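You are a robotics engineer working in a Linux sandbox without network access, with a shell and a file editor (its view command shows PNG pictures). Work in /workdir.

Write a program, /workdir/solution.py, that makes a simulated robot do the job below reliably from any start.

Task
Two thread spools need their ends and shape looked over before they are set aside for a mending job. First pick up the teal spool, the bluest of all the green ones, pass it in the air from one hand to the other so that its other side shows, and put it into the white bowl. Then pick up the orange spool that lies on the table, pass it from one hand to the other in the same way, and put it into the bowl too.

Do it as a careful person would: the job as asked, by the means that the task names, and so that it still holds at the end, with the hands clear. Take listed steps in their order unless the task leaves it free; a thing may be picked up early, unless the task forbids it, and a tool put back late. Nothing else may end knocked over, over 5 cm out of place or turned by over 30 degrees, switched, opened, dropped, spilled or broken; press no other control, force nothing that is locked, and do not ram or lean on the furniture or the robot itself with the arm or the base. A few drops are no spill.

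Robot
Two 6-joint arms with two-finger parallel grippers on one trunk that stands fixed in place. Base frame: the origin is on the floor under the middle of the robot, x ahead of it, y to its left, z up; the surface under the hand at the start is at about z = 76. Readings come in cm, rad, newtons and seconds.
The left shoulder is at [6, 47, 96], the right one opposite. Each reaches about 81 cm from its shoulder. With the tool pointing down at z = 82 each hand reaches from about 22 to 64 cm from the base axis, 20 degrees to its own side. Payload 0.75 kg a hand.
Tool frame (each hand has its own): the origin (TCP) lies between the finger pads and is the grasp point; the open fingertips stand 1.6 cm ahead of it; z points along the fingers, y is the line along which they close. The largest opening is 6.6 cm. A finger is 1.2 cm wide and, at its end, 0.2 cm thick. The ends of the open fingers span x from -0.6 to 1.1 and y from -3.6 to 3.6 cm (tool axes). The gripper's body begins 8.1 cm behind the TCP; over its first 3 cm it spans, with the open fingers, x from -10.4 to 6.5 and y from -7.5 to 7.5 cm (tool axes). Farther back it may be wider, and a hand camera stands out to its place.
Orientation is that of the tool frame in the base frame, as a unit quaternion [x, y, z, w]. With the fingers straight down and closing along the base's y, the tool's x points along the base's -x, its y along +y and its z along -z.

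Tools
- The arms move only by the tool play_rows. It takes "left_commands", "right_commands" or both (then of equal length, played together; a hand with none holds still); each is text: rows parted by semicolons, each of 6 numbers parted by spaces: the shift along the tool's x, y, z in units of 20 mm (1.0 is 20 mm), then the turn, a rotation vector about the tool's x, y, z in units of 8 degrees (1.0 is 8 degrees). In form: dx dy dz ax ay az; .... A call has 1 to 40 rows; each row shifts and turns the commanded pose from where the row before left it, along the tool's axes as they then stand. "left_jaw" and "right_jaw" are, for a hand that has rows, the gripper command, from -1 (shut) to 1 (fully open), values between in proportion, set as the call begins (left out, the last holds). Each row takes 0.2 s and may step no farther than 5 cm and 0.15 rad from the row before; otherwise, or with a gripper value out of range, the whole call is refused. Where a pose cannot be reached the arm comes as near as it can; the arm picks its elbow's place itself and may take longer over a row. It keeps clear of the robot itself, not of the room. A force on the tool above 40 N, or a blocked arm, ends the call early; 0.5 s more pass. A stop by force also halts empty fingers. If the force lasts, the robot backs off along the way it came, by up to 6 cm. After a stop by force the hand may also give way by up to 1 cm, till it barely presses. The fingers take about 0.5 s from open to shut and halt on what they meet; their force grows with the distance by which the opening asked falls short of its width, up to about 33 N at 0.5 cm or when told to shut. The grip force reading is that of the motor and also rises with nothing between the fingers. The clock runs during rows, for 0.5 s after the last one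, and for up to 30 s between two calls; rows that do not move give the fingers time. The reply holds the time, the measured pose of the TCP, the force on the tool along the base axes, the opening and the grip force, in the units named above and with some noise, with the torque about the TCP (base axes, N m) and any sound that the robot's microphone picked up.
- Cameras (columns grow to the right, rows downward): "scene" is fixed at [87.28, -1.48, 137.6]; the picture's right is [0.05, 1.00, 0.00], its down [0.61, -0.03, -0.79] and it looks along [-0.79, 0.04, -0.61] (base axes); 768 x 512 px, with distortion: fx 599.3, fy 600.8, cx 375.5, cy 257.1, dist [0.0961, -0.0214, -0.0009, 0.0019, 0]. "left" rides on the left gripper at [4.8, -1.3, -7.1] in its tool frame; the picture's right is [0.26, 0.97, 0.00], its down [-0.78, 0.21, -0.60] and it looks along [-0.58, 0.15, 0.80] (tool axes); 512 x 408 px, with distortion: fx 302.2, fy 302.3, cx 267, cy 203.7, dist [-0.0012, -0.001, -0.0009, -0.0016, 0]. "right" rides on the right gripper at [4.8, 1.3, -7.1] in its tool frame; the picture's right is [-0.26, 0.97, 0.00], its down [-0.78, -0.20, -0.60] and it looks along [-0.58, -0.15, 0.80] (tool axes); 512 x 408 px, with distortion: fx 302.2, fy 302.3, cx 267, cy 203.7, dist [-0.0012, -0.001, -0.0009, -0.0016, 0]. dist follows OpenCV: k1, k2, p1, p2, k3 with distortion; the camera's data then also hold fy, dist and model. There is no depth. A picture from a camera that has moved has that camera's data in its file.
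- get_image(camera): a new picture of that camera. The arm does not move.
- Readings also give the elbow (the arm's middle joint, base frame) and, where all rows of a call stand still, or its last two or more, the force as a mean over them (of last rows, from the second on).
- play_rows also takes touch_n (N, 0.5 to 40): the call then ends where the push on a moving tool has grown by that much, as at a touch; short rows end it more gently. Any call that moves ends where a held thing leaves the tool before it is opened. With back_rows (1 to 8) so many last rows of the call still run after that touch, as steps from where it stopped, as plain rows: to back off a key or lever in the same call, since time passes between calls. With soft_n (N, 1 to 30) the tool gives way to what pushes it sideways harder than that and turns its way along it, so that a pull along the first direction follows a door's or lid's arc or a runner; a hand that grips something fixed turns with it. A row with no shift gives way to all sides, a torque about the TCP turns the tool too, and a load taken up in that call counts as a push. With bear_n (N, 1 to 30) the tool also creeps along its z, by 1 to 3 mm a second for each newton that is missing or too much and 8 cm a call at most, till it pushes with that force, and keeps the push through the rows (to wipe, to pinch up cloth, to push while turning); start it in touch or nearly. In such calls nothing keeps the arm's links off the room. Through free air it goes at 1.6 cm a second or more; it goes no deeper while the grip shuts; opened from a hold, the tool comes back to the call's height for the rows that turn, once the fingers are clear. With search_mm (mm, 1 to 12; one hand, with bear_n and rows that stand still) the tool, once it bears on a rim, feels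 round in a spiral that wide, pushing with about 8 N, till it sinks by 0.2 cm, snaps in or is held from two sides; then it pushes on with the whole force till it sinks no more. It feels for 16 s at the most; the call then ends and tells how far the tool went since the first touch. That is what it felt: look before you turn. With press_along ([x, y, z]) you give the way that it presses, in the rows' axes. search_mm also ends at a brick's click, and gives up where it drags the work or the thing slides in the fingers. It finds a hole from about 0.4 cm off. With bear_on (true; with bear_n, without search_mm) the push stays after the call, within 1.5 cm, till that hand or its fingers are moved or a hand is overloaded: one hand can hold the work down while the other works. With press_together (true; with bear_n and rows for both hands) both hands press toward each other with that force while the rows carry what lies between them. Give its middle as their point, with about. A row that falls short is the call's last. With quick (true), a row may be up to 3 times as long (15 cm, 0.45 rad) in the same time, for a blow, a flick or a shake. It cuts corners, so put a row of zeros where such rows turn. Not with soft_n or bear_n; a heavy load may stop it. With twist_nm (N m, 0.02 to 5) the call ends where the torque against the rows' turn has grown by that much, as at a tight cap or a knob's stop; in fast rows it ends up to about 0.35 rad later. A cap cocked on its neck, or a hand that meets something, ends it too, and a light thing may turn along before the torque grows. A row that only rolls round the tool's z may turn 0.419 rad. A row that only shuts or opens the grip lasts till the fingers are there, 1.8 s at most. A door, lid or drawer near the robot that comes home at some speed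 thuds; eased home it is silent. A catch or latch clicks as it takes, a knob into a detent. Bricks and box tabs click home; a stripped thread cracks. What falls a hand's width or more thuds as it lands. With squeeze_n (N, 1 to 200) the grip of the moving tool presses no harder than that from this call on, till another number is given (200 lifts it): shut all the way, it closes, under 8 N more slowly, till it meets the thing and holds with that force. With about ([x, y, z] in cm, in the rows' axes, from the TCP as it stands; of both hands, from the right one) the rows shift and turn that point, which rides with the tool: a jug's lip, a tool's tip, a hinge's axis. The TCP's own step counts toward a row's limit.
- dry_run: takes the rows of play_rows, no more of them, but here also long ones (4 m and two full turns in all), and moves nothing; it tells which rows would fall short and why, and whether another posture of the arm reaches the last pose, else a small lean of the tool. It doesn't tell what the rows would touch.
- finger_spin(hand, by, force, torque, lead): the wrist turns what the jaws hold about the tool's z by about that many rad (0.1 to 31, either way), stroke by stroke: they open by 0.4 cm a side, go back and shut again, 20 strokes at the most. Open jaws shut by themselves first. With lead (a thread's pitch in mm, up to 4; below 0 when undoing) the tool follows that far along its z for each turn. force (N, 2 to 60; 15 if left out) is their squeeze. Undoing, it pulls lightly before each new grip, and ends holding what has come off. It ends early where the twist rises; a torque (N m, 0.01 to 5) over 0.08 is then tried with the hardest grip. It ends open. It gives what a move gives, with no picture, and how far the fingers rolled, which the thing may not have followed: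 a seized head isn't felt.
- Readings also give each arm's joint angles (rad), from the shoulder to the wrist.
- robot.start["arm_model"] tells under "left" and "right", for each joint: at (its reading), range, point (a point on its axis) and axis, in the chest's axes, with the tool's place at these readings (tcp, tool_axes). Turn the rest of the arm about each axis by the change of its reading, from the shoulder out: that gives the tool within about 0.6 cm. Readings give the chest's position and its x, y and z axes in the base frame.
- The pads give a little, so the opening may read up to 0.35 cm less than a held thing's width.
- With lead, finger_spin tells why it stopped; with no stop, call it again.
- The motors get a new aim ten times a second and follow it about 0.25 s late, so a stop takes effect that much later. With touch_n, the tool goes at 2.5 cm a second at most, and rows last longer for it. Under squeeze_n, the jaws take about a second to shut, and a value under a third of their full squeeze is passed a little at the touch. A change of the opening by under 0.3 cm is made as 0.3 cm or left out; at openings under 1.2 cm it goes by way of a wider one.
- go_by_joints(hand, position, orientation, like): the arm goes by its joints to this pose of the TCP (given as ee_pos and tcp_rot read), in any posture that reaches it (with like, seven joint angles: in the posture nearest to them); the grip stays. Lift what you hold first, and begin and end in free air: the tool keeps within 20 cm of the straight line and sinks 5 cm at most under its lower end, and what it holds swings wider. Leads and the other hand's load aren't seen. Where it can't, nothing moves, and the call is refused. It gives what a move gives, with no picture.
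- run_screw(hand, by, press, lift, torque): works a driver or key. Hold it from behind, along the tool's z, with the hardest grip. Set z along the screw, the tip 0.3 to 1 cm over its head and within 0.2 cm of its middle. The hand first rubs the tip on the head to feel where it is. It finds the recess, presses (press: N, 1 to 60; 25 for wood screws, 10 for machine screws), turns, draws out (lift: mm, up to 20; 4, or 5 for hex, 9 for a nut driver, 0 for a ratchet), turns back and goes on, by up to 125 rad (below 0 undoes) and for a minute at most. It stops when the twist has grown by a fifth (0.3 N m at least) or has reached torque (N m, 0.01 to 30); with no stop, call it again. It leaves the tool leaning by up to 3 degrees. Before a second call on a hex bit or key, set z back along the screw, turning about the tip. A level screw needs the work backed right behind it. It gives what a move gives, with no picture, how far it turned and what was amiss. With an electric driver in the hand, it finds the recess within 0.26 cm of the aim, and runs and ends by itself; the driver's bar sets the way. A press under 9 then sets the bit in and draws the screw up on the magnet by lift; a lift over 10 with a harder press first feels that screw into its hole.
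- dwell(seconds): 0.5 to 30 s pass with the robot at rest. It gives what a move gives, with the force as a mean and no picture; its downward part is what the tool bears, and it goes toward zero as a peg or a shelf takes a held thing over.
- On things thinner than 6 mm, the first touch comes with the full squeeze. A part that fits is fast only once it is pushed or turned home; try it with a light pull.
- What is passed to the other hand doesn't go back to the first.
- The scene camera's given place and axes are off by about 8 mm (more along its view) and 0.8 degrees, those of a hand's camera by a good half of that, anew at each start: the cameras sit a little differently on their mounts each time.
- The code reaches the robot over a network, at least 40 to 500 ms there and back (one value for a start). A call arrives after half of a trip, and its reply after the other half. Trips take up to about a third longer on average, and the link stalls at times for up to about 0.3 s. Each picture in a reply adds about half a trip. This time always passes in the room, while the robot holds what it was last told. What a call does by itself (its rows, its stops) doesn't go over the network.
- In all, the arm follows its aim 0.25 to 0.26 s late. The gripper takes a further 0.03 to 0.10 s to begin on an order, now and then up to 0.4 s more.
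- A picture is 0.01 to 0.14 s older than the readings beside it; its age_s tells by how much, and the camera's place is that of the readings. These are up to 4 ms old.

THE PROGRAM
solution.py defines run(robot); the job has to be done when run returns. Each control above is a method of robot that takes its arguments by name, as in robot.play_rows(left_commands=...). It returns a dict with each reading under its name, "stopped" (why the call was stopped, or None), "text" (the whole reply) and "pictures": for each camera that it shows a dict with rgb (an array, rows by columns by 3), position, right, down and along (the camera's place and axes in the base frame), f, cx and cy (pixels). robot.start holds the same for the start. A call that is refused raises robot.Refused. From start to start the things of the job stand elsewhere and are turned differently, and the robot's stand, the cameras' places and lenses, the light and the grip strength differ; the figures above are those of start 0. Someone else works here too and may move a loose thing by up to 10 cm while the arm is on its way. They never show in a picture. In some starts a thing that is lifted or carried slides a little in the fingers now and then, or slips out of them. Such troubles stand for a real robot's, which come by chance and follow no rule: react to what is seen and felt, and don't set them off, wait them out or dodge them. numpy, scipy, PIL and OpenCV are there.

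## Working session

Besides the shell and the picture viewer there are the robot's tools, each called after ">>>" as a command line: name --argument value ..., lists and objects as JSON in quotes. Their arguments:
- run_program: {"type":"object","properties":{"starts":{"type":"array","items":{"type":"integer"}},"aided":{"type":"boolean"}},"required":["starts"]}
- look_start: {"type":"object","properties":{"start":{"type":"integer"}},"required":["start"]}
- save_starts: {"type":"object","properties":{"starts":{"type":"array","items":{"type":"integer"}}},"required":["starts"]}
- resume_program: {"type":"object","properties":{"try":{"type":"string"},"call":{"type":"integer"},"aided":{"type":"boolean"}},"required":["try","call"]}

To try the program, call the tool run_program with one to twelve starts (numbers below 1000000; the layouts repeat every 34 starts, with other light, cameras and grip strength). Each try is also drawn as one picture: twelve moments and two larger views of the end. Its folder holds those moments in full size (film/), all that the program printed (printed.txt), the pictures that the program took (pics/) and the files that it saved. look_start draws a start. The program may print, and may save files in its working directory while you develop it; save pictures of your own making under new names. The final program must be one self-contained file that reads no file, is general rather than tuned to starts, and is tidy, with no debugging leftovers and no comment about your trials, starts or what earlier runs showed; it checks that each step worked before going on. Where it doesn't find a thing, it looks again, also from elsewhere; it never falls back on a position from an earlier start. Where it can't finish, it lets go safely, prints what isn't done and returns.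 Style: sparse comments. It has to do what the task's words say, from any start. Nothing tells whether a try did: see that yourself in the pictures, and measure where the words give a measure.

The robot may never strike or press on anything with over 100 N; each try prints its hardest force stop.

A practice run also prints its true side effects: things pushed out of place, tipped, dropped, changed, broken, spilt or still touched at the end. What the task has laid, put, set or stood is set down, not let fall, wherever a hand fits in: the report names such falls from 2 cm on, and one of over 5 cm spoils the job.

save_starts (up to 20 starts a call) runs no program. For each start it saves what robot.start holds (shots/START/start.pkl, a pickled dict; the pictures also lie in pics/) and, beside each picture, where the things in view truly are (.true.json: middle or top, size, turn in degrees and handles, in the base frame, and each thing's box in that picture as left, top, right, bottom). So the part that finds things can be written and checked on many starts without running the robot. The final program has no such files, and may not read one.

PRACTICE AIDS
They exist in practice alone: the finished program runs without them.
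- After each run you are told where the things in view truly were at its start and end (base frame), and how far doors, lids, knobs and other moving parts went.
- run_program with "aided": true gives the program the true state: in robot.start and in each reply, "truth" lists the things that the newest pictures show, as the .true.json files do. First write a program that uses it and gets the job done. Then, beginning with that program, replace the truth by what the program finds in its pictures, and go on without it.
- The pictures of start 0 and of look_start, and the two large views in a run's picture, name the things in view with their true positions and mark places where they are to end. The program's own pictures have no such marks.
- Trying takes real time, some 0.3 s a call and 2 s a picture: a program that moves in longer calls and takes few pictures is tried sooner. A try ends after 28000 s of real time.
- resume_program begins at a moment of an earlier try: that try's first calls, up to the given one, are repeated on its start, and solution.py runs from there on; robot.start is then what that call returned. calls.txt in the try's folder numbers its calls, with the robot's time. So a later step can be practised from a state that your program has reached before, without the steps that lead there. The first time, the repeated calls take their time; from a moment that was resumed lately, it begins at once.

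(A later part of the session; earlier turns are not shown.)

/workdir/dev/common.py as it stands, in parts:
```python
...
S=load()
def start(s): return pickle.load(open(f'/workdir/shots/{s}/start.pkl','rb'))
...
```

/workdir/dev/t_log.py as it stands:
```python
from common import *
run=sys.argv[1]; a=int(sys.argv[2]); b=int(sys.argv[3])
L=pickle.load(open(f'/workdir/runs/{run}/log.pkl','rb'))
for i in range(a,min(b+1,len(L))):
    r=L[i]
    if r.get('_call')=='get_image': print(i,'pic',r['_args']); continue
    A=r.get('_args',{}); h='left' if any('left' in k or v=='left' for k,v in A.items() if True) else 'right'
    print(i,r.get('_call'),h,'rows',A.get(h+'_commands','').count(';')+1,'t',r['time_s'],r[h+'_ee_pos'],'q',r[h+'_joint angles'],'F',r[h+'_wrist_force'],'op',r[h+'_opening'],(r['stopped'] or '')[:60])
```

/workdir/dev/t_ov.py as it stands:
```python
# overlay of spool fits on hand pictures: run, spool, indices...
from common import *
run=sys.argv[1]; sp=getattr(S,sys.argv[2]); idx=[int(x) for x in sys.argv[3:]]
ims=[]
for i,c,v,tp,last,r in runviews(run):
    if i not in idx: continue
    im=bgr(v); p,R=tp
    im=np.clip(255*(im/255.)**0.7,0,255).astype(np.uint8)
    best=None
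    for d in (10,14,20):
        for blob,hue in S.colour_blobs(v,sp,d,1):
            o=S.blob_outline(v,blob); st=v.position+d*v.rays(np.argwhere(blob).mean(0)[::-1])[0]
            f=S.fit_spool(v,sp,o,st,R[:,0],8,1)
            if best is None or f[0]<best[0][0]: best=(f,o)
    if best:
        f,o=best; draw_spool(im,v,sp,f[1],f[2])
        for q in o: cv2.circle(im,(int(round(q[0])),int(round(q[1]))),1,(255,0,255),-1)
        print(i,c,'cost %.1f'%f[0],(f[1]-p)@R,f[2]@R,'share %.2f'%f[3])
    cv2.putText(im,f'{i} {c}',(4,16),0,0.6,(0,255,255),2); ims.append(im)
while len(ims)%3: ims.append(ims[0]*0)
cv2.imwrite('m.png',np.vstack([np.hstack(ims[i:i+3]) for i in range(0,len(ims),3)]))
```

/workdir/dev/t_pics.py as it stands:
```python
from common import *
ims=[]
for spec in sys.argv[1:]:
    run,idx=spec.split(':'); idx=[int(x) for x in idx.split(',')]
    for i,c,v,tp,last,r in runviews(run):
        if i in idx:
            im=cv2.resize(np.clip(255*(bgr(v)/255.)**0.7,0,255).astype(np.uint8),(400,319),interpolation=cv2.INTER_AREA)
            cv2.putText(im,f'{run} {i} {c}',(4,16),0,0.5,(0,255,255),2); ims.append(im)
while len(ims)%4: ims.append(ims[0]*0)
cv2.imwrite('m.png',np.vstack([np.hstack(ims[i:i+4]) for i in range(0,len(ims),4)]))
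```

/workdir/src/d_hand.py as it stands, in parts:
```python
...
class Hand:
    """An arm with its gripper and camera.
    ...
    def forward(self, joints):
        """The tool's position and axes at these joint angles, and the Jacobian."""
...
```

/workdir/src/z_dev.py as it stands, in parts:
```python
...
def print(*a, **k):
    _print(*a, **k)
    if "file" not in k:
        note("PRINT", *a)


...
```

>>> run_program --starts '[108,118,120,121,122,125,128,135]' --aided true

```text
start 108: the program ran to its end; ended at 210 s after 108 calls; force stops 0; side effects: damping bowl was pushed out of place; picture: runs/019_start108/film.png
truly, at the start (base frame, cm): thread spool middle [49.6, -13.4, 77.8], turned -60.0 degrees; damping bowl middle [36.1, 9.1, 78.6], turned 147.0 degrees; thread spool middle [49.5, 0.5, 77.4], turned -60.0 degrees
truly, at the end (base frame, cm): thread spool middle [45.0, 13.1, 78.5], turned -87.0 degrees; damping bowl middle [45.1, 12.1, 78.6], turned 138.0 degrees; thread spool middle [43.7, 9.9, 79.0], turned -87.0 degrees; button middle [59.9, -33.7, 76.6], turned 10.0 degrees; tailors chalk middle [60.2, -41.9, 76.3], turned -70.0 degrees; button middle [59.7, -26.2, 76.6], turned -90.0 degrees; button middle [60.8, -28.9, 76.6], turned -40.0 degrees; felt patch middle [62.1, 33.5, 76.1], turned -85.0 degrees; button tray middle [62.0, -30.0, 76.9], turned -87.0 degrees; button middle [62.4, -31.2, 76.6], turned 110.0 degrees; button middle [64.2, -33.8, 76.6], turned 160.0 degrees; lint roller middle [66.9, 24.6, 78.5], turned 1.0 degrees; button middle [63.9, -26.6, 76.6], turned 60.0 degrees; moss green thread spool middle [61.8, 12.8, 77.5], turned 34.0 degrees
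truly, parts that move: lint roller drum turns from 0 (shut) to 360 (open) degrees: 0 at the start, 0 to 0 on the way, 0 at the end; handwheel turns from 0 (shut) to 360 (open) degrees: -0 at the start, -0 to -0 on the way, -0 at the end; stitch pattern dial turns from -60 (shut) to 60 (open) degrees: -60 at the start, -60 to -60 on the way, -60 at the end; stitch length dial turns from -60 (shut) to 60 (open) degrees: -20 at the start, -20 to -20 on the way, -20 at the end; power switch slides from 0 (shut) to 22 (open) mm: 0 at the start, 0 to 0 on the way, 0 at the end

start 118: the program ran to its end; ended at 272 s after 125 calls; force stops 0; side effects: damping bowl was pushed out of place; picture: runs/019_start118/film.png
truly, at the start (base frame, cm): thread spool middle [49.6, -13.4, 77.8], turned -60.0 degrees; damping bowl middle [33.8, -4.4, 78.6], turned 11.0 degrees; thread spool middle [49.5, 0.5, 77.4], turned -60.0 degrees; button middle [59.7, -26.2, 76.6], turned -90.0 degrees; button middle [60.8, -28.9, 76.6], turned -40.0 degrees; button middle [59.9, -33.7, 76.6], turned 10.0 degrees; button tray middle [62.0, -30.0, 76.9], turned -87.0 degrees; button middle [63.9, -26.6, 76.6], turned 60.0 degrees; button middle [62.4, -31.2, 76.6], turned 110.0 degrees; moss green thread spool middle [61.8, 12.8, 77.5], turned 34.0 degrees; button middle [64.2, -33.8, 76.6], turned 160.0 degrees; taped bottle green thread spool middle [65.9, -3.4, 77.7], turned 34.0 degrees; leaf green thread spool middle [69.0, -8.1, 77.7], turned 33.0 degrees; tailors chalk middle [60.2, -41.9, 76.3], turned -70.0 degrees; forest green thread spool middle [64.6, 14.5, 77.5], turned 33.0 degrees; forest green thread spool middle [65.1, 4.4, 77.5], turned 33.0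 degrees
truly, at the end (base frame, cm): thread spool middle [40.1, -13.0, 78.5], turned -46.0 degrees; damping bowl middle [39.5, -13.2, 78.6], turned -3.0 degrees; thread spool middle [37.5, -16.0, 80.2], turned 40.0 degrees; button middle [59.9, -33.7, 76.6], turned 10.0 degrees; tailors chalk middle [60.2, -41.9, 76.3], turned -70.0 degrees; button middle [59.7, -26.2, 76.6], turned -90.0 degrees; button middle [60.8, -28.9, 76.6], turned -40.0 degrees; button tray middle [62.0, -30.0, 76.9], turned -87.0 degrees; button middle [62.4, -31.2, 76.6], turned 110.0 degrees; button middle [64.2, -33.8, 76.6], turned 160.0 degrees; button middle [63.9, -26.6, 76.6], turned 60.0 degrees
truly, parts that move: stitch pattern dial turns from -60 (shut) to 60 (open) degrees: -60 at the start, -60 to -60 on the way, -60 at the end; lint roller drum turns from 0 (shut) to 360 (open) degrees: 0 at the start, 0 to 0 on the way, 0 at the end; stitch length dial turns from -60 (shut) to 60 (open) degrees: -20 at the start, -20 to -20 on the way, -20 at the end; power switch slides from 0 (shut) to 22 (open) mm: 0 at the start, 0 to 0 on the way, 0 at the end
orange spool: the left hand can't reach into the bowl
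orange spool: the left hand can't reach into the bowl

start 120: the program ran to its end; ended at 243 s after 111 calls; force stops 0; side effects: damping bowl was pushed out of place; picture: runs/019_start120/film.png
truly, at the start (base frame, cm): thread spool middle [44.6, -18.4, 77.8], turned -60.0 degrees; damping bowl middle [32.3, -7.1, 78.6], turned -19.0 degrees; thread spool middle [44.5, -4.5, 77.4], turned -60.0 degrees; moss green thread spool middle [56.8, 7.8, 77.5], turned 34.0 degrees; forest green thread spool middle [59.6, 9.5, 77.5], turned 33.0 degrees; forest green thread spool middle [60.1, -0.6, 77.5], turned 33.0 degrees; lint roller middle [61.9, 19.6, 78.5], turned 1.0 degrees; forest green thread spool middle [62.8, 0.8, 77.5], turned 33.0 degrees; button middle [54.7, -31.2, 76.6], turned -90.0 degrees; taped forest green thread spool middle [65.4, 2.6, 77.6], turned 33.0 degrees; felt patch middle [57.1, 28.5, 76.1], turned -85.0 degrees; button middle [55.8, -33.9, 76.6], turned -40.0 degrees; button middle [54.9, -38.7, 76.6], turned 10.0 degrees; button tray middle [57.0, -35.0, 76.9], turned -87.0 degrees; taped jade green thread spool middle [68.0, 4.2, 77.5], turned 33.0 degrees; button middle [57.4, -36.2, 76.6], turned 110.0 degrees
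truly, at the end (base frame, cm): thread spool middle [32.2, -21.0, 79.0], turned 82.0 degrees; damping bowl middle [32.3, -18.9, 78.6], turned -21.0 degrees; thread spool middle [34.4, -18.4, 78.7], turned 59.0 degrees; button middle [54.9, -38.7, 76.6], turned 10.0 degrees; button middle [54.7, -31.2, 76.6], turned -90.0 degrees; button middle [55.8, -33.9, 76.6], turned -40.0 degrees; tailors chalk middle [55.2, -46.9, 76.3], turned -70.0 degrees; button tray middle [57.0, -35.0, 76.9], turned -87.0 degrees; button middle [57.4, -36.2, 76.6], turned 110.0 degrees; felt patch middle [57.1, 28.5, 76.1], turned -85.0 degrees; button middle [59.2, -38.8, 76.6], turned 160.0 degrees; button middle [58.9, -31.6, 76.6], turned 60.0 degrees; lint roller middle [61.9, 19.6, 78.5], turned 1.0 degrees; tape dispenser middle [67.0, -48.0, 78.7], turned -8.0 degrees; moss green thread spool middle [56.8, 7.8, 77.5], turned 34.0 degrees; sticky tape roll middle [69.2, -48.3, 80.5], turned -8.0 degrees
truly, parts that move: stitch pattern dial turns from -60 (shut) to 60 (open) degrees: -60 at the start, -60 to -60 on the way, -60 at the end; power switch slides from 0 (shut) to 22 (open) mm: 0 at the start, 0 to 0 on the way, 0 at the end; lint roller drum turns from 0 (shut) to 360 (open) degrees: 0 at the start, 0 to 0 on the way, 0 at the end; handwheel turns from 0 (shut) to 360 (open) degrees: -0 at the start, -0 to -0 on the way, -0 at the end; accessory drawer slides from 0 (shut) to 65 (open) mm: 0 at the start, 0 to 0 on the way, 0 at the end

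start 121: the program ran to its end; ended at 218 s after 109 calls; force stops 0; side effects: damping bowl was pushed out of place; picture: runs/019_start121/film.png
truly, at the start (base frame, cm): thread spool middle [44.6, -8.4, 77.8], turned -60.0 degrees; damping bowl middle [30.2, 10.4, 78.6], turned 35.0 degrees; thread spool middle [44.5, 5.5, 77.4], turned -60.0 degrees; button middle [54.7, -21.2, 76.6], turned -90.0 degrees; button middle [55.8, -23.9, 76.6], turned -40.0 degrees; button tray middle [57.0, -25.0, 76.9], turned -87.0 degrees; button middle [58.9, -21.6, 76.6], turned 60.0 degrees; button middle [54.9, -28.7, 76.6], turned 10.0 degrees; button middle [57.4, -26.2, 76.6], turned 110.0 degrees; taped bottle green thread spool middle [60.9, 1.6, 77.7], turned 34.0 degrees; button middle [59.2, -28.8, 76.6], turned 160.0 degrees; leaf green thread spool middle [64.0, -3.1, 77.7], turned 33.0 degrees; taped bottle green thread spool middle [63.6, 3.6, 77.7], turned 34.0 degrees; tailors chalk middle [55.2, -36.9, 76.3], turned -70.0 degrees; forest green thread spool middle [60.1, 9.4, 77.5], turned 33.0 degrees; moss green thread spool middle [56.8, 17.8, 77.5], turned 34.0 degrees
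truly, at the end (base frame, cm): thread spool middle [27.9, 22.4, 78.5], turned -92.0 degrees; damping bowl middle [27.8, 21.2, 78.6], turned 38.0 degrees; thread spool middle [26.5, 19.2, 78.7], turned -92.0 degrees; tailors chalk middle [55.2, -36.9, 76.3], turned -70.0 degrees; button middle [54.9, -28.7, 76.6], turned 10.0 degrees; felt patch middle [57.1, 38.5, 76.1], turned -85.0 degrees; button middle [55.8, -23.9, 76.6], turned -40.0 degrees; lint roller middle [61.9, 29.6, 78.5], turned 1.0 degrees; button middle [54.7, -21.2, 76.6], turned -90.0 degrees; button middle [57.4, -26.2, 76.6], turned 110.0 degrees; button tray middle [57.0, -25.0, 76.9], turned -87.0 degrees; button middle [59.2, -28.8, 76.6], turned 160.0 degrees; moss green thread spool middle [56.8, 17.8, 77.5], turned 34.0 degrees; button middle [58.9, -21.6, 76.6], turned 60.0 degrees; tape dispenser middle [67.0, -38.0, 78.7], turned -8.0 degrees; sticky tape roll middle [69.2, -38.3, 80.5], turned -8.0 degrees
truly, parts that move: power switch slides from 0 (shut) to 22 (open) mm: 0 at the start, 0 to 0 on the way, 0 at the end; lint roller drum turns from 0 (shut) to 360 (open) degrees: 0 at the start, 0 to 0 on the way, 0 at the end; stitch length dial turns from -60 (shut) to 60 (open) degrees: -20 at the start, -20 to -20 on the way, -20 at the end; stitch pattern dial turns from -60 (shut) to 60 (open) degrees: -60 at the start, -60 to -60 on the way, -60 at the end; handwheel turns from 0 (shut) to 360 (open) degrees: -0 at the start, -0 to -0 on the way, -0 at the end

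start 122: the program ran to its end; ended at 63 s after 27 calls; force stops 0; side effects: damping bowl was pushed out of place; spool c1 is still touched; picture: runs/019_start122/film.png
truly, at the start (base frame, cm): thread spool middle [49.6, -13.4, 77.8], turned -60.0 degrees; damping bowl middle [34.3, -0.5, 78.6], turned -137.0 degrees; thread spool middle [49.5, 0.5, 77.4], turned -60.0 degrees; button middle [59.7, -26.2, 76.6], turned -90.0 degrees; button middle [60.8, -28.9, 76.6], turned -40.0 degrees; button middle [59.9, -33.7, 76.6], turned 10.0 degrees; button tray middle [62.0, -30.0, 76.9], turned -87.0 degrees; button middle [62.4, -31.2, 76.6], turned 110.0 degrees; button middle [63.9, -26.6, 76.6], turned 60.0 degrees; moss green thread spool middle [61.8, 12.8, 77.5], turned 34.0 degrees; button middle [64.2, -33.8, 76.6], turned 160.0 degrees; forest green thread spool middle [64.6, 14.5, 77.5], turned 33.0 degrees; tailors chalk middle [60.2, -41.9, 76.3], turned -70.0 degrees; lint roller middle [66.9, 24.6, 78.5], turned 1.0 degrees; forest green thread spool middle [65.1, 4.4, 77.5], turned 33.0 degrees; taped bottle green thread spool middle [65.9, -3.4, 77.7], turned 34.0 degrees
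truly, at the end (base frame, cm): thread spool middle [31.9, -36.2, 97.6], turned 88.0 degrees; damping bowl middle [41.1, -7.5, 78.6], turned -130.0 degrees; thread spool middle [49.5, 0.5, 77.4], turned -60.0 degrees; button middle [59.9, -33.7, 76.6], turned 10.0 degrees; tailors chalk middle [60.2, -41.9, 76.3], turned -70.0 degrees; button middle [59.7, -26.2, 76.6], turned -90.0 degrees; button middle [60.8, -28.9, 76.6], turned -40.0 degrees; felt patch middle [62.1, 33.5, 76.1], turned -85.0 degrees; button tray middle [62.0, -30.0, 76.9], turned -87.0 degrees; button middle [62.4, -31.2, 76.6], turned 110.0 degrees; button middle [64.2, -33.8, 76.6], turned 160.0 degrees; button middle [63.9, -26.6, 76.6], turned 60.0 degrees; lint roller middle [66.9, 24.6, 78.5], turned 1.0 degrees; moss green thread spool middle [61.8, 12.8, 77.5], turned 34.0 degrees
teal spool: the right hand can't reach there
teal spool: the right hand can't reach there
teal spool: the right hand can't reach there
teal spool: the right hand can't reach there
teal spool: the right hand can't reach there
teal spool: the right hand can't reach there
teal spool: the right hand can't reach there
teal spool: the right hand can't reach there
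teal spool: the right hand can't reach there
teal spool: the right hand can't reach there
Not done: the teal spool hasn't been passed over and put into the bowl.
Not done: the orange spool hasn't been passed over and put into the bowl.
While clearing the hands: the right hand can't reach there

start 125: the program ran to its end; ended at 199 s after 109 calls; force stops 0; side effects: damping bowl was pushed out of place; picture: runs/019_start125/film.png
truly, at the start (base frame, cm): thread spool middle [44.6, -3.4, 77.8], turned -60.0 degrees; damping bowl middle [31.9, 7.4, 78.6], turned -154.0 degrees; thread spool middle [44.5, 10.5, 77.4], turned -60.0 degrees; button middle [54.7, -16.2, 76.6], turned -90.0 degrees; button middle [55.8, -18.9, 76.6], turned -40.0 degrees; button middle [54.9, -23.7, 76.6], turned 10.0 degrees; button tray middle [57.0, -20.0, 76.9], turned -87.0 degrees; button middle [57.4, -21.2, 76.6], turned 110.0 degrees; button middle [58.9, -16.6, 76.6], turned 60.0 degrees; button middle [59.2, -23.8, 76.6], turned 160.0 degrees; tailors chalk middle [55.2, -31.9, 76.3], turned -70.0 degrees; moss green thread spool middle [56.8, 22.8, 77.5], turned 34.0 degrees; taped bottle green thread spool middle [60.9, 6.6, 77.7], turned 34.0 degrees; leaf green thread spool middle [64.0, 1.9, 77.7], turned 33.0 degrees; forest green thread spool middle [60.1, 14.4, 77.5], turned 33.0 degrees; forest green thread spool middle [59.6, 24.5, 77.5], turned 33.0 degrees
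truly, at the end (base frame, cm): thread spool middle [29.2, 19.7, 78.5], turned -92.0 degrees; damping bowl middle [29.1, 18.7, 78.6], turned -151.0 degrees; thread spool middle [28.2, 16.6, 78.7], turned -92.0 degrees; tailors chalk middle [55.2, -31.9, 76.3], turned -70.0 degrees; button middle [54.9, -23.7, 76.6], turned 10.0 degrees; button middle [55.8, -18.9, 76.6], turned -40.0 degrees; button middle [57.4, -21.2, 76.6], turned 110.0 degrees; button tray middle [57.0, -20.0, 76.9], turned -87.0 degrees; button middle [59.2, -23.8, 76.6], turned 160.0 degrees; button middle [54.7, -16.2, 76.6], turned -90.0 degrees; button middle [58.9, -16.6, 76.6], turned 60.0 degrees; tape dispenser middle [67.0, -33.0, 78.7], turned -8.0 degrees; pressing mat middle [55.0, -62.0, 76.6], turned -89.0 degrees; linen square middle [55.4, -62.3, 77.3], its own corners [[42.0, -50.2, 77.3], [42.8, -73.9, 77.4], [67.1, -73.6, 77.3], [66.4, -49.9, 77.4]], 100% lying open; sponge middle [66.5, -42.0, 77.6]; sticky tape roll middle [69.2, -33.3, 80.5], turned -8.0 degrees
truly, parts that move: stitch length dial turns from -60 (shut) to 60 (open) degrees: -20 at the start, -20 to -20 on the way, -20 at the end

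start 128: the program ran to its end; ended at 227 s after 124 calls; force stops 0; side effects: damping bowl was pushed out of place; picture: runs/019_start128/film.png
truly, at the start (base frame, cm): thread spool middle [49.6, -3.4, 77.8], turned -60.0 degrees; damping bowl middle [36.6, 9.5, 78.6], turned 63.0 degrees; thread spool middle [49.5, 10.5, 77.4], turned -60.0 degrees; button middle [59.7, -16.2, 76.6], turned -90.0 degrees; button middle [60.8, -18.9, 76.6], turned -40.0 degrees; button middle [59.9, -23.7, 76.6], turned 10.0 degrees; button tray middle [62.0, -20.0, 76.9], turned -87.0 degrees; button middle [63.9, -16.6, 76.6], turned 60.0 degrees; button middle [62.4, -21.2, 76.6], turned 110.0 degrees; taped bottle green thread spool middle [65.9, 6.6, 77.7], turned 34.0 degrees; button middle [64.2, -23.8, 76.6], turned 160.0 degrees; leaf green thread spool middle [69.0, 1.9, 77.7], turned 33.0 degrees; tailors chalk middle [60.2, -31.9, 76.3], turned -70.0 degrees; taped bottle green thread spool middle [68.6, 8.6, 77.7], turned 34.0 degrees; forest green thread spool middle [65.1, 14.4, 77.5], turned 33.0 degrees
truly, at the end (base frame, cm): thread spool middle [37.6, 20.9, 78.5], turned -91.0 degrees; damping bowl middle [37.2, 20.3, 78.6], turned 52.0 degrees; thread spool middle [37.9, 17.9, 79.7], turned 138.0 degrees; tailors chalk middle [60.2, -31.9, 76.3], turned -70.0 degrees; button middle [59.9, -23.7, 76.6], turned 10.0 degrees; button middle [60.8, -18.9, 76.6], turned -40.0 degrees; button middle [62.4, -21.2, 76.6], turned 110.0 degrees; button tray middle [62.0, -20.0, 76.9], turned -87.0 degrees; button middle [59.7, -16.2, 76.6], turned -90.0 degrees; button middle [64.2, -23.8, 76.6], turned 160.0 degrees; button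 middle [63.9, -16.6, 76.6], turned 60.0 degrees; pressing mat middle [60.0, -62.0, 76.6], turned -89.0 degrees; linen square middle [60.4, -62.3, 77.3], its own corners [[47.0, -50.2, 77.3], [47.9, -73.9, 77.4], [72.1, -73.6, 77.3], [71.4, -49.9, 77.4]], 100% lying open
truly, parts that move: lint roller drum turns from 0 (shut) to 360 (open) degrees: 0 at the start, 0 to 0 on the way, 0 at the end
orange spool: the right hand can't reach there

start 135: the program ran to its end; ended at 191 s after 114 calls; force stops 0; side effects: damping bowl was pushed out of place; picture: runs/019_start135/film.png
truly, at the start (base frame, cm): thread spool middle [49.6, -8.4, 77.8], turned -60.0 degrees; damping bowl middle [37.2, 10.9, 78.6], turned -180.0 degrees; thread spool middle [49.5, 5.5, 77.4], turned -60.0 degrees; button middle [59.7, -21.2, 76.6], turned -90.0 degrees; button middle [60.8, -23.9, 76.6], turned -40.0 degrees; button middle [59.9, -28.7, 76.6], turned 10.0 degrees; button tray middle [62.0, -25.0, 76.9], turned -87.0 degrees; button middle [63.9, -21.6, 76.6], turned 60.0 degrees; button middle [62.4, -26.2, 76.6], turned 110.0 degrees; taped bottle green thread spool middle [65.9, 1.6, 77.7], turned 34.0 degrees; button middle [64.2, -28.8, 76.6], turned 160.0 degrees; leaf green thread spool middle [69.0, -3.1, 77.7], turned 33.0 degrees; tailors chalk middle [60.2, -36.9, 76.3], turned -70.0 degrees
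truly, at the end (base frame, cm): thread spool middle [43.3, 19.8, 78.5], turned -96.0 degrees; damping bowl middle [43.2, 18.8, 78.6], turned -176.0 degrees; thread spool middle [41.6, 16.7, 79.0], turned -70.0 degrees; tailors chalk middle [60.2, -36.9, 76.3], turned -70.0 degrees; button middle [59.9, -28.7, 76.6], turned 10.0 degrees; felt patch middle [62.0, 38.5, 76.1], turned -85.0 degrees; button middle [60.8, -23.9, 76.6], turned -40.0 degrees; lint roller middle [66.9, 29.6, 78.5], turned 1.0 degrees; button middle [62.4, -26.2, 76.6], turned 110.0 degrees; button tray middle [62.0, -25.0, 76.9], turned -87.0 degrees; button middle [64.2, -28.8, 76.6], turned 160.0 degrees; moss green thread spool middle [61.8, 17.8, 77.5], turned 34.0 degrees; button middle [63.9, -21.6, 76.6], turned 60.0 degrees; forest green thread spool middle [64.6, 19.5, 77.5], turned 33.0 degrees
truly, parts that move: lint roller drum turns from 0 (shut) to 360 (open) degrees: 0 at the start, 0 to 0 on the way, 0 at the end; power switch slides from 0 (shut) to 22 (open) mm: 0 at the start, 0 to 0 on the way, 0 at the end; stitch length dial turns from -60 (shut) to 60 (open) degrees: -20 at the start, -20 to -20 on the way, -20 at the end; stitch pattern dial turns from -60 (shut) to 60 (open) degrees: -60 at the start, -60 to -60 on the way, -60 at the end
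orange spool: it can't be made out in the right hand
```

```bash
cd /workdir; grep -v truth runs/019_start122/notes.txt | grep -v "bowl score" | cut -c1-190 | head -24; cd dev; python3 t_log.py 019_start122 14 27 | cut -c1-200; python3 t_pics.py 019_start122:17,20,22,25,26
```

```text
[0 t=0] slip plan ('bowl', 41.5, -7)
[1 t=0] bowl from afar [33.08 -1.23 81.  ]
[4 t=8] bowl seen [34.02 -0.13 81.39]
[15 t=35] PRELUDE done
[16 t=35] bowl from afar [39.82 -7.96 81.  ]
[17 t=35] search Sight(centre=array([ 48.9 , -13.6 ,  78.33]), axis=array([ 0.86,  0.51, -0.  ]), hue=157.50094604492188)
[17 t=35] plans []
[17 t=35] plans [('right', 6.24)]
[20 t=44] hover right Sight(centre=array([ 49.85, -13.39,  77.83]), axis=array([-0.85, -0.53, -0.01]), hue=157.09521484375)
[20 t=44] grip [14.99  4.97 -0.65] 0.6499999999999999 4.8 [0.85 0.53 0.01] cost 4.41
[23 t=51] station [0.5, 0, -4.2] miss [-0.19 -0.04 -0.17] centre [ 49.79 -13.3   77.79] axis [1.   0.03 0.06] hue 155
[25 t=54] station [0, 0, 0] miss [-0.1  -0.16 -0.02] centre [ 49.71 -13.34  77.8 ] axis [1.   0.02 0.07] hue 155
[26 t=57] PRINT teal spool: the right hand can't reach there
[26 t=57] PRINT teal spool: the right hand can't reach there
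[26 t=57] PRINT teal spool: the right hand can't reach there
[26 t=57] PRINT teal spool: the right hand can't reach there
[26 t=57] PRINT teal spool: the right hand can't reach there
[26 t=57] PRINT teal spool: the right hand can't reach there
[26 t=57] PRINT teal spool: the right hand can't reach there
[26 t=57] PRINT teal spool: the right hand can't reach there
[26 t=57] PRINT teal spool: the right hand can't reach there
[26 t=57] PRINT teal spool: the right hand can't reach there
[26 t=57] PRINT Not done: the teal spool hasn't been passed over and put into the bowl.
[26 t=57] PRINT Not done: the orange spool hasn't been passed over and put into the bowl.
14 play_rows right rows 1 t 32.0 [41.8, -12.77, 89.54] q [0.764, 0.557, 0.0, 1.312, -0.002, 1.274, 0.768] F [10.9, 9.1, -2.1] op 6.58 
15 play_rows right rows 11 t 35.2 [30.85, -36.18, 98.45] q [0.407, -0.267, 0.0, 2.112, 0.005, 1.276, 0.407] F [11.0, 6.4, 1.2] op 6.58 
16 pic {'camera': 'scene'}
17 pic {'camera': 'scene'}
18 play_rows right rows 1 t 38.3 [30.83, -36.24, 98.41] q [0.405, -0.269, 0.0, 2.114, 0.005, 1.276, 0.405] F [9.5, 4.8, 0.6] op 6.58 
19 play_rows right rows 25 t 44.4 [51.23, -15.75, 88.35] q [0.511, 0.661, 0.0, 1.197, 0.284, 1.148, 3.002] F [-17.2, -9.9, -1.2] op 6.58 
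20 pic {'camera': 'right'}
21 play_rows right rows 1 t 46.7 [51.24, -15.68, 88.36] q [0.513, 0.665, 0.0, 1.192, 0.284, 1.154, 3.005] F [-6.8, -3.5, 1.7] op 4.78 
22 play_rows right rows 15 t 50.7 [51.51, -13.71, 82.34] q [0.538, 0.838, 0.0, 1.077, 0.291, 1.159, 3.0] F [3.0, 1.3, 5.4] op 4.78 
23 pic {'camera': 'right'}
24 play_rows right rows 8 t 54.1 [50.82, -13.05, 78.39] q [0.557, 0.874, 0.0, 1.15, 0.307, 1.023, 2.99] F [3.8, 1.6, 4.9] op 4.78 
25 pic {'camera': 'right'}
26 play_rows right rows 1 t 56.8 [50.72, -12.96, 78.29] q [0.559, 0.874, 0.0, 1.152, 0.307, 1.023, 2.993] F [-2.8, -2.8, 4.8] op 3.42 
27 play_rows right rows 25 t 62.9 [30.67, -36.01, 98.11] q [0.415, -0.26, 0.0, 2.115, 0.005, 1.279, 0.41] F [11.3, 6.2, 0.0] op 3.42 
```

```bash
cd /workdir; for s in 118 128 135 120; do echo == $s; grep -v truth runs/019_start$s/notes.txt | cut -c1-170 | grep -E "PRINT|STOP|grip|in hand|release|in bowl|lower 0.0|came" | tail -22; done
```

```text
== 118
[89 t=168] in hand left [-1.66 -0.03  0.79] [ 1.    0.02 -0.06] 2.77
[92 t=185] in hand left [-1.66  0.01  0.85] [ 1.    0.02 -0.04] 2.77
[92 t=185] in bowl teal spool None
[94 t=191] in hand left [-1.67  0.01  0.85] [ 1.    0.02 -0.03] 2.77
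[94 t=191] in bowl teal spool None
[94 t=191] PRINT orange spool: the left hand can't reach into the bowl
[97 t=194] in hand left [-1.68  0.01  0.85] [ 1.    0.02 -0.04] 2.77
[99 t=199] in hand left [-1.59  0.02  0.76] [ 0.99 -0.   -0.13] 2.77
[99 t=199] in bowl teal spool None
[101 t=205] in hand left [-1.64  0.02  0.81] [ 1.   0.  -0.1] 2.77
[101 t=205] in bowl teal spool None
[101 t=205] PRINT orange spool: the left hand can't reach into the bowl
[104 t=208] in hand left [-1.66  0.02  0.84] [ 0.99  0.   -0.1 ] 2.77
[107 t=223] in hand left [-1.57 -0.    0.72] [ 0.99 -0.01 -0.14] 2.77
[107 t=223] in bowl teal spool None
[110 t=238] in hand left [-1.61  0.01  1.04] [ 0.97 -0.   -0.24] 2.76
[110 t=238] in bowl teal spool None
[110 t=238] release at [-0.75 -1.2  -1.21] x [ 0.56 -0.32  0.77] z [ 0.5  -0.61 -0.62]
[115 t=250] lower 0.0 [0.22 0.01 0.4 ]
[120 t=258] came free by 0.212 3.46
[124 t=263] in bowl teal spool (array([ 0.64, -0.07, -2.9 ]), array([-0.67, -0.74, -0.07]), 156)
[124 t=263] in bowl orange spool (array([-1.85, -3.21, -1.27]), array([-0.62,  0.76, -0.18]), 25)
== 128
[44 t=70] in hand left [-1.39 -0.02  0.56] [ 0.99  0.01 -0.17] 3.38
[46 t=80] in hand left [-1.43 -0.01  0.58] [ 0.98 -0.   -0.18] 3.38
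[48 t=85] in hand left [-1.43 -0.    0.61] [ 0.98 -0.   -0.18] 3.38
[48 t=85] release at [ 0.15  0.9  -2.15] x [-0.98  0.   -0.17] z [ 0.17  0.14 -0.98]
[53 t=94] lower 0.0 [0.05 0.03 0.16]
[58 t=98] came free by 0.170 4.18
[62 t=103] in bowl teal spool (array([ 0.07,  0.24, -2.19]), array([ 1.  , -0.01, -0.02]), 156)
[68 t=111] grip [  0. -45.   0.] 0.47 5.26 [-0.9  -0.44  0.07] cost 3.35
[73 t=120] PRINT orange spool: the right hand can't reach there
[80 t=134] grip [0. 0. 0.] 0.47 5.26 [-0.88 -0.48  0.05] cost 1.33
[88 t=146] in hand left [-1.17 -0.04  0.41] [1.   0.06 0.02] 2.7
[90 t=151] in hand left [-1.12 -0.05  0.38] [1.   0.06 0.01] 2.7
[104 t=174] in hand right [-0.99 -0.01  0.51] [ 0.99  0.01 -0.13] 2.7
[107 t=189] in hand right [-0.95  0.02  0.43] [ 0.98  0.02 -0.18] 2.7
[107 t=189] in bowl teal spool None
[109 t=194] in hand right [-0.96  0.01  0.44] [ 0.99  0.02 -0.17] 2.7
[109 t=194] in bowl teal spool None
[109 t=194] release at [ 0.3  -2.25  0.29] x [0.62 0.17 0.77] z [ 0.57  0.57 -0.59]
[114 t=205] lower 0.0 [-0.03 -0.05 -0.1 ]
[119 t=215] came free by 0.191 3.5
[123 t=219] in bowl teal spool None
[123 t=219] in bowl orange spool (array([ 0.67, -2.53, -1.33]), array([-0.9 , -0.43, -0.04]), 23)
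== 135
[44 t=71] in hand left [-1.42 -0.05  0.66] [ 0.99  0.02 -0.13] 3.43
[46 t=81] in hand left [-1.49 -0.03  0.76] [ 0.99  0.02 -0.11] 3.43
[48 t=86] in hand left [-1.47 -0.03  0.7 ] [ 0.99  0.02 -0.14] 3.43
[48 t=86] release at [ 0.15  0.9  -1.95] x [-1.  0.  0.] z [ 0.  0. -1.]
[53 t=94] lower 0.0 [ 0.01 -0.03  0.12]
[58 t=98] came free by 0.160 4.12
[62 t=103] in bowl teal spool (array([ 0.24,  0.9 , -2.5 ]), array([ 1.  , -0.07, -0.01]), 156)
[68 t=112] grip [  0. -40.   0.] 0.47 5.26 [-0.86 -0.51  0.03] cost 2.62
[76 t=125] in hand right [-0.79 -0.05  1.26] [ 0.77  0.03 -0.64] 2.74
[78 t=130] PRINT orange spool: it can't be made out in the right hand
[80 t=130] in hand right [-0.76 -0.04  1.3 ] [ 0.77  0.02 -0.64] 2.74
[82 t=132] in hand right [-0.77 -0.04  1.31] [ 0.77  0.02 -0.64] 2.74
[94 t=156] in hand left [-1.41 -0.02  0.73] [ 1.    0.02 -0.07] 2.74
[96 t=164] in hand left [-1.38 -0.04  0.68] [ 0.99  0.02 -0.1 ] 2.74
[96 t=164] in bowl teal spool None
[98 t=168] in hand left [-1.38 -0.03  0.67] [ 0.99  0.02 -0.1 ] 2.74
[98 t=168] in bowl teal spool None
[98 t=168] release at [-1.65 -1.5  -1.41] x [-0.87  0.    0.5 ] z [-0.46 -0.41 -0.79]
[103 t=177] lower 0.0 [ 0.01 -0.14  0.45]
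[109 t=183] came free by 0.158 3.53
[113 t=188] in bowl teal spool (array([ 0.03,  1.06, -2.45]), array([ 0.99, -0.12, -0.02]), 155)
[113 t=188] in bowl orange spool (array([-1.64, -1.97, -2.06]), array([0.98, 0.17, 0.02]), 22)
== 120
[28 t=47] in hand right [-0.87 -0.07 -0.08] [1.   0.04 0.03] 3.24
[30 t=52] in hand right [-0.87 -0.02 -0.07] [ 1.    0.03 -0.02] 3.24
[42 t=75] in hand left [-1.38 -0.03  0.62] [ 0.99  0.02 -0.13] 3.45
[45 t=93] in hand left [-1.5   0.01  0.86] [ 1.    0.02 -0.06] 3.45
[47 t=100] in hand left [-1.49  0.01  0.86] [ 1.    0.02 -0.04] 3.45
[47 t=100] release at [ 0.75  0.75 -1.22] x [ 0.45 -0.45  0.77] z [ 0.44 -0.63 -0.64]
[52 t=112] lower 0.0 [-0.02  0.03 -0.25]
[57 t=121] came free by 0.157 4.13
[61 t=126] in bowl teal spool (array([ 1.28, -1.54, -2.64]), array([-0.67,  0.7 , -0.26]), 155)
[67 t=140] grip [  0. -10.   0.] 0.47 4.16 [-0.89 -0.45  0.03] cost 2.17
[77 t=154] in hand right [-1.02 -0.05  0.59] [ 0.99  0.02 -0.16] 2.67
[79 t=160] in hand right [-0.91 -0.    0.5 ] [ 0.98  0.03 -0.21] 2.67
[91 t=184] in hand left [-1.79 -0.04  0.72] [ 1.    0.02 -0.08] 2.76
[94 t=201] in hand left [-1.79 -0.03  0.74] [ 1.    0.02 -0.08] 2.76
[94 t=201] in bowl teal spool (array([ 1.15, -1.38, -2.46]), array([-0.67,  0.7 , -0.26]), 157)
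[96 t=207] in hand left [-1.74 -0.04  0.64] [ 0.99  0.01 -0.12] 2.76
[96 t=207] in bowl teal spool None
[96 t=207] release at [ 1.5   1.65 -1.18] x [ 0.45 -0.45  0.77] z [ 0.54 -0.54 -0.64]
[101 t=219] lower 0.0 [ 0.08 -0.14  0.26]
[106 t=229] came free by 0.195 3.55
[110 t=234] in bowl teal spool (array([-0.06, -2.39, -2.49]), array([-0.81,  0.54, -0.24]), 156)
[110 t=234] in bowl orange spool (array([ 2.28,  0.15, -2.89]), array([-0.77,  0.61, -0.21]), 26)
```

```bash
cd /workdir; grep -v truth runs/019_start118/notes.txt | cut -c1-170 | grep -E "PRINT|STOP|grip|release|in bowl|lower 0.0|came|bowl seen" | head -14; grep truth runs/019_start118/notes.txt | cut -c1-200 | awk '{k=$0; sub(/^.*truth [a-z]+ /,"",k); if (k!=p) print; p=k}' | sed -n '6,30p' | cut -c1-140; cd dev; python3 t_log.py 019_start118 90 112 | grep -v pic | cut -c1-170;  python3 t_pics.py 019_start118:61,92,94,110,116,124 019_start135:76,78; python3 - <<'EOF'
from common import *
class R:
    def __init__(s,d): s.start=d
d=start(0); h=S.Hand(R(d),'left',dict(d))
print(h.limits, h.pivots)
for e in (0.2,0.3,0.4):
    p,A,_=h.forward(np.array([0.7,0.7,e,0,1.2,0])); print(e,np.linalg.norm(p-20*A[:,2]-h.pivots[1]))
    p,A,_=h.forward(np.array([0.,0.9,e,0.5,0.5,1])); print(e,np.linalg.norm(p-20*A[:,2]-h.pivots[1]))
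EOF
```

```text
[4 t=7] bowl seen [34.15 -4.01 81.25]
[20 t=32] grip [0. 0. 0.] 0.1499999999999999 5.9 [-0.83 -0.55  0.  ] cost 0.93
[45 t=86] bowl seen [ 36.82 -16.51  81.79]
[47 t=93] bowl seen [ 36.93 -16.04  81.55]
[47 t=93] release at [ 0.75  0.75 -1.24] x [ 0.45 -0.45  0.77] z [ 0.54 -0.54 -0.64]
[52 t=104] lower 0.0 [-0.08  0.19 -0.22]
[53 t=104] bowl seen [ 36.86 -15.86  81.38]
[57 t=112] came free by 0.160 4.14
[61 t=117] bowl seen [ 36.7  -16.3   81.49]
[61 t=117] in bowl teal spool (array([ 0.73,  1.33, -1.73]), array([-0.83,  0.56, -0.  ]), 156)
[67 t=130] grip [  0. -30.   0.] 0.47 5.26 [-0.83 -0.55  0.03] cost 2.12
[92 t=185] bowl seen [ 36.79 -16.65  81.64]
[92 t=185] in bowl teal spool None
[94 t=191] bowl seen [ 37.01 -15.95  81.28]
[35 t=57]    truth left [('thread', [47.8, -0.7, 93.7]), ('dampin', [38.3, -14.4, 78.6]), ('thread', [49.5, 0.5, 77.4])]
[42 t=69]    truth left [('thread', [47.8, -0.8, 93.6]), ('dampin', [38.3, -14.4, 78.6]), ('thread', [49.5, 0.5, 77.4])]
[45 t=86]    truth left [('thread', [36.4, -7.9, 86.0]), ('dampin', [38.3, -14.4, 78.6]), ('thread', [49.5, 0.5, 77.4])]
[47 t=93]    truth left [('thread', [38.5, -14.6, 83.6]), ('dampin', [38.3, -14.4, 78.6]), ('thread', [49.5, 0.5, 77.4])]
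[53 t=104]    truth left [('thread', [39.0, -13.8, 79.7]), ('dampin', [38.3, -14.4, 78.6]), ('thread', [49.5, 0.5, 77.4])]
[55 t=106]    truth left [('thread', [38.7, -13.3, 79.5]), ('dampin', [38.3, -14.4, 78.6]), ('thread', [49.5, 0.5, 77.4])]
[57 t=112]    truth left [('thread', [38.9, -13.0, 79.5]), ('dampin', [38.3, -14.4, 78.6]), ('thread', [49.5, 0.5, 77.4])]
[75 t=141]    truth right [('thread', [38.9, -13.0, 79.5]), ('dampin', [38.3, -14.4, 78.6]), ('thread', [49.4, 0.7, 85.5])]
[77 t=146]    truth right [('thread', [38.9, -13.0, 79.5]), ('dampin', [38.3, -14.4, 78.6]), ('thread', [48.2, -0.7, 93.7])]
[80 t=153]    truth left [('thread', [38.9, -13.0, 79.5]), ('dampin', [38.3, -14.4, 78.6]), ('thread', [48.1, -0.7, 93.8])]
[84 t=159]    truth left [('thread', [38.9, -13.0, 79.5]), ('dampin', [38.3, -14.4, 78.6]), ('thread', [48.0, -0.7, 93.9])]
[89 t=168]    truth left [('thread', [38.9, -13.0, 79.5]), ('dampin', [38.3, -14.4, 78.6]), ('thread', [48.1, -0.8, 93.8])]
[92 t=185]    truth left [('thread', [38.9, -13.0, 79.5]), ('dampin', [38.3, -14.4, 78.6]), ('thread', [36.2, -7.6, 85.4])]
[94 t=191]    truth left [('thread', [38.9, -13.0, 79.5]), ('dampin', [38.3, -14.4, 78.6]), ('thread', [36.8, -16.1, 83.5])]
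[96 t=194]    truth scene [('thread', [38.9, -13.0, 79.5]), ('dampin', [38.3, -14.4, 78.6]), ('thread', [36.7, -16.1, 90.9])]
[99 t=199]    truth left [('thread', [38.9, -13.0, 79.5]), ('dampin', [38.3, -14.4, 78.6]), ('thread', [35.5, -8.4, 86.8])]
[101 t=205]    truth left [('thread', [38.9, -13.0, 79.5]), ('dampin', [38.3, -14.4, 78.6]), ('thread', [36.5, -15.5, 83.2])]
[103 t=208]    truth scene [('thread', [38.9, -13.0, 79.5]), ('dampin', [38.3, -14.4, 78.6]), ('thread', [36.4, -15.4, 90.6])]
[104 t=208]    truth left [('thread', [38.9, -13.0, 79.5]), ('dampin', [38.3, -14.4, 78.6]), ('thread', [36.4, -15.4, 90.7])]
[107 t=223]    truth left [('thread', [38.9, -13.0, 79.5]), ('dampin', [38.3, -14.4, 78.6]), ('thread', [38.1, -7.1, 87.2])]
[110 t=238]    truth left [('thread', [39.1, -13.2, 79.5]), ('dampin', [38.3, -14.4, 78.6]), ('thread', [38.7, -15.3, 84.4])]
[116 t=250]    truth left [('thread', [40.2, -12.5, 78.6]), ('dampin', [39.5, -12.7, 78.6]), ('thread', [37.7, -15.5, 80.6])]
[118 t=252]    truth left [('thread', [40.1, -13.0, 78.5]), ('dampin', [39.5, -13.2, 78.6]), ('thread', [37.5, -15.8, 80.6])]
[120 t=258]    truth left [('thread', [40.1, -13.0, 78.5]), ('dampin', [39.5, -13.2, 78.6]), ('thread', [37.5, -16.0, 80.2])]
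90 play_rows left rows 40 t 179.0 [40.05, -5.72, 88.79] q [0.942, 0.848, 0.0, 0.859, 0.197, 1.107, -0.243] F [19.6, -26.2, -0.1] op 2.77 
91 play_rows left rows 26 t 184.8 [35.09, -9.29, 87.35] q [1.192, 0.677, 0.0, 1.426, -0.97, 0.387, -1.936] F [7.3, -19.2, -1.1] op 2.77 
93 play_rows left rows 12 t 190.7 [36.0, -17.56, 85.68] q [1.185, 0.949, 0.0, 0.969, -0.478, 0.393, -2.445] F [0.8, -4.8, 4.0] op 2.77 
95 play_rows left rows 9 t 193.6 [36.04, -17.54, 92.95] q [1.185, 0.869, 0.0, 0.866, -0.33, 0.583, -2.62] F [0.7, -3.7, -2.7] op 2.77 
98 play_rows left rows 13 t 199.1 [34.42, -9.84, 88.79] q [1.227, 0.668, 0.0, 1.405, -1.031, 0.456, -1.696] F [7.4, -18.8, -6.6] op 2.77 
100 play_rows left rows 11 t 204.8 [35.77, -16.97, 85.4] q [1.183, 0.93, 0.0, 1.011, -0.475, 0.379, -2.44] F [-5.4, 13.5, 3.7] op 2.77 
102 play_rows left rows 9 t 207.7 [35.79, -16.81, 92.8] q [1.182, 0.829, 0.0, 0.948, -0.332, 0.536, -2.601] F [-0.2, 0.9, -8.7] op 2.77 
105 play_rows left rows 40 t 218.5 [37.36, -10.53, 90.12] q [0.986, 0.691, 0.0, 1.307, 0.782, 0.414, 0.419] F [13.6, -17.7, -5.4] op 2.77 
106 play_rows left rows 19 t 222.8 [38.14, -7.53, 88.77] q [0.951, 0.634, 0.0, 1.511, 1.326, 0.29, 1.939] F [9.1, -12.2, -7.7] op 2.77 
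108 play_rows left rows 40 t 234.1 [38.27, -13.37, 87.14] q [1.096, 0.838, 0.0, 1.082, -0.129, 0.447, -1.126] F [-9.5, 21.7, 1.7] op 2.76 
109 play_rows left rows 18 t 238.2 [37.82, -16.33, 86.75] q [1.166, 0.915, 0.0, 1.025, -0.649, 0.367, -2.128] F [-5.7, 10.1, 11.2] op 2.76 
111 play_rows left rows 10 t 241.4 [36.22, -17.3, 85.97] q [1.201, 0.941, 0.0, 1.002, -0.71, 0.384, -2.051] F [-1.6, -0.9, 13.0] op 2.77 
112 play_rows left rows 11 t 244.2 [36.79, -16.46, 82.8] q [1.187, 0.984, 0.0, 1.007, -0.714, 0.377, -2.044] F [-7.8, 16.3, 10.4] op 2.77 
[[-3.05  3.05]
 [-1.82  1.22]
 [ 0.03  3.11]
 [-3.05  3.05]
 [-1.83  2.2 ]
 [-3.05  3.05]] [[  5.99  47.01  91.2 ]
 [  5.99  47.01  96.  ]
 [ 13.71  37.46 124.01]
 [ 26.26  21.91 123.13]
 [ 32.54  14.14 122.69]
 [ 32.45  14.25 112.22]]
0.2 60.56843528281563
0.2 60.558672500172925
0.3 60.48767669216697
0.3 60.477262288100704
0.4 60.255745278440365
0.4 60.24470577415637
```

View /workdir/dev/m.png

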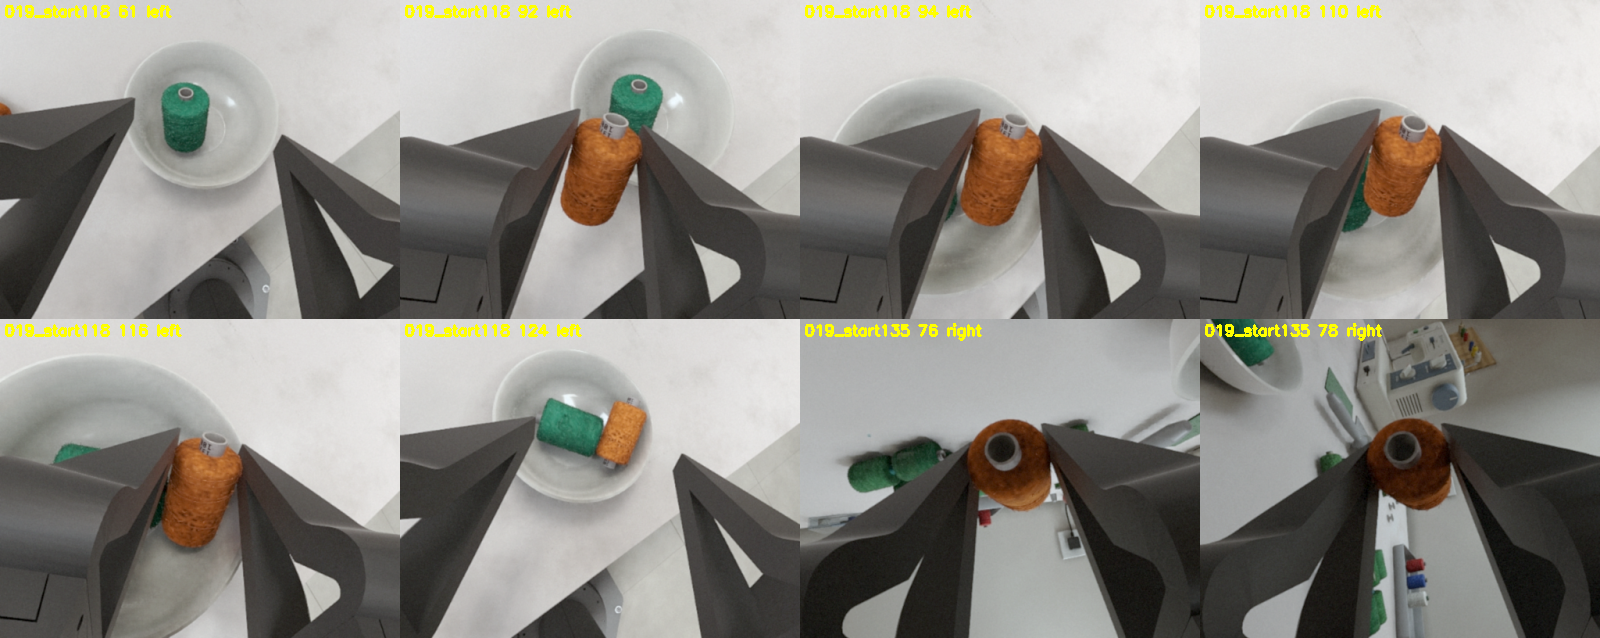

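```bash
cd /workdir/dev; python3 t_log.py 019_start128 66 76 | cut -c1-170; grep -v truth ../runs/019_start128/notes.txt | sed -n '/^\[64 /,/^\[80 /p' | cut -c1-170; python3 t_ov.py 019_start135 ORANGE 76 78 80
```

```text
66 play_rows right rows 1 t 107.1 [30.73, -36.17, 98.5] q [0.412, -0.274, 0.0, 2.117, 0.002, 1.274, 0.412] F [2.4, 1.4, -0.9] op 6.57 
67 play_rows right rows 16 t 110.9 [38.9, 3.5, 83.18] q [1.129, 0.695, 0.0, 1.557, -1.3, 0.436, 1.658] F [-7.1, -12.7, 5.4] op 6.57 
68 pic {'camera': 'right'}
69 play_rows right rows 1 t 112.2 [39.0, 3.6, 83.16] q [1.126, 0.698, 0.0, 1.552, -1.299, 0.433, 1.649] F [-5.4, -12.1, 4.1] op 5.28 
70 play_rows right rows 21 t 116.9 [46.23, 5.95, 79.5] q [1.03, 0.983, 0.0, 1.038, -0.675, 0.613, 1.047] F [-1.6, 1.5, 4.4] op 5.28 
71 pic {'camera': 'right'}
72 play_rows right rows 9 t 119.6 [46.05, 7.35, 80.73] q [1.042, 0.983, 0.0, 1.011, -0.695, 0.599, 1.023] F [0.3, 0.3, 5.1] op 5.28 
73 pic {'camera': 'right'}
74 play_rows right rows 18 t 124.1 [41.19, 4.78, 85.58] q [1.1, 0.74, 0.0, 1.307, -0.763, 0.606, 1.141] F [10.3, 19.5, -6.7] op 5.28 
75 pic {'camera': 'scene'}
76 pic {'camera': 'scene'}
[64 t=103] search Sight(centre=array([48.44,  9.61, 77.11]), axis=array([0.84, 0.53, 0.07]), hue=26.297121047973633)
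[64 t=103] plans []
[64 t=103] plans [('left', 3.64), ('right', 3.0)]
[68 t=111] hover right Sight(centre=array([50.43,  8.02, 76.27]), axis=array([ 0.9 ,  0.44, -0.07]), hue=19.795825958251953)
[68 t=111] grip [  0. -45.   0.] 0.47 5.26 [-0.9  -0.44  0.07] cost 3.35
[71 t=117] station [0.5, 0, -4.2] miss [-0.62  0.96 -0.35] centre [50.16  9.06 76.73] axis [ 0.72 -0.04 -0.69] hue 19
[73 t=120] station [0.5, 0, -4.2] miss [ 0.55 -0.33  0.22] centre [50.07  9.04 76.69] axis [ 0.69  0.01 -0.73] hue 19
[73 t=120] PRINT orange spool: the right hand can't reach there
[75 t=124] bowl score 0.84 share 0.98 scale 0.98
[75 t=124] bowl from afar [36.74 19.55 81.  ]
[76 t=124] search Sight(centre=array([48.45,  9.62, 77.12]), axis=array([0.84, 0.53, 0.07]), hue=26.378238677978516)
[76 t=124] plans []
[76 t=124] plans [('left', 3.63), ('right', 5.74)]
[80 t=134] hover left Sight(centre=array([49.74, 11.37, 77.28]), axis=array([ 0.88,  0.48, -0.05]), hue=25.813535690307617)
76 right cost 2.4 [-0.79 -0.05  1.26] [ 0.77  0.03 -0.64] share 0.96
78 right cost 15.5 [-1.02 -0.32  3.95] [ 0.39 -0.14 -0.91] share 0.58
80 right cost 2.2 [-0.76 -0.04  1.3 ] [ 0.77  0.02 -0.64] share 0.88
```

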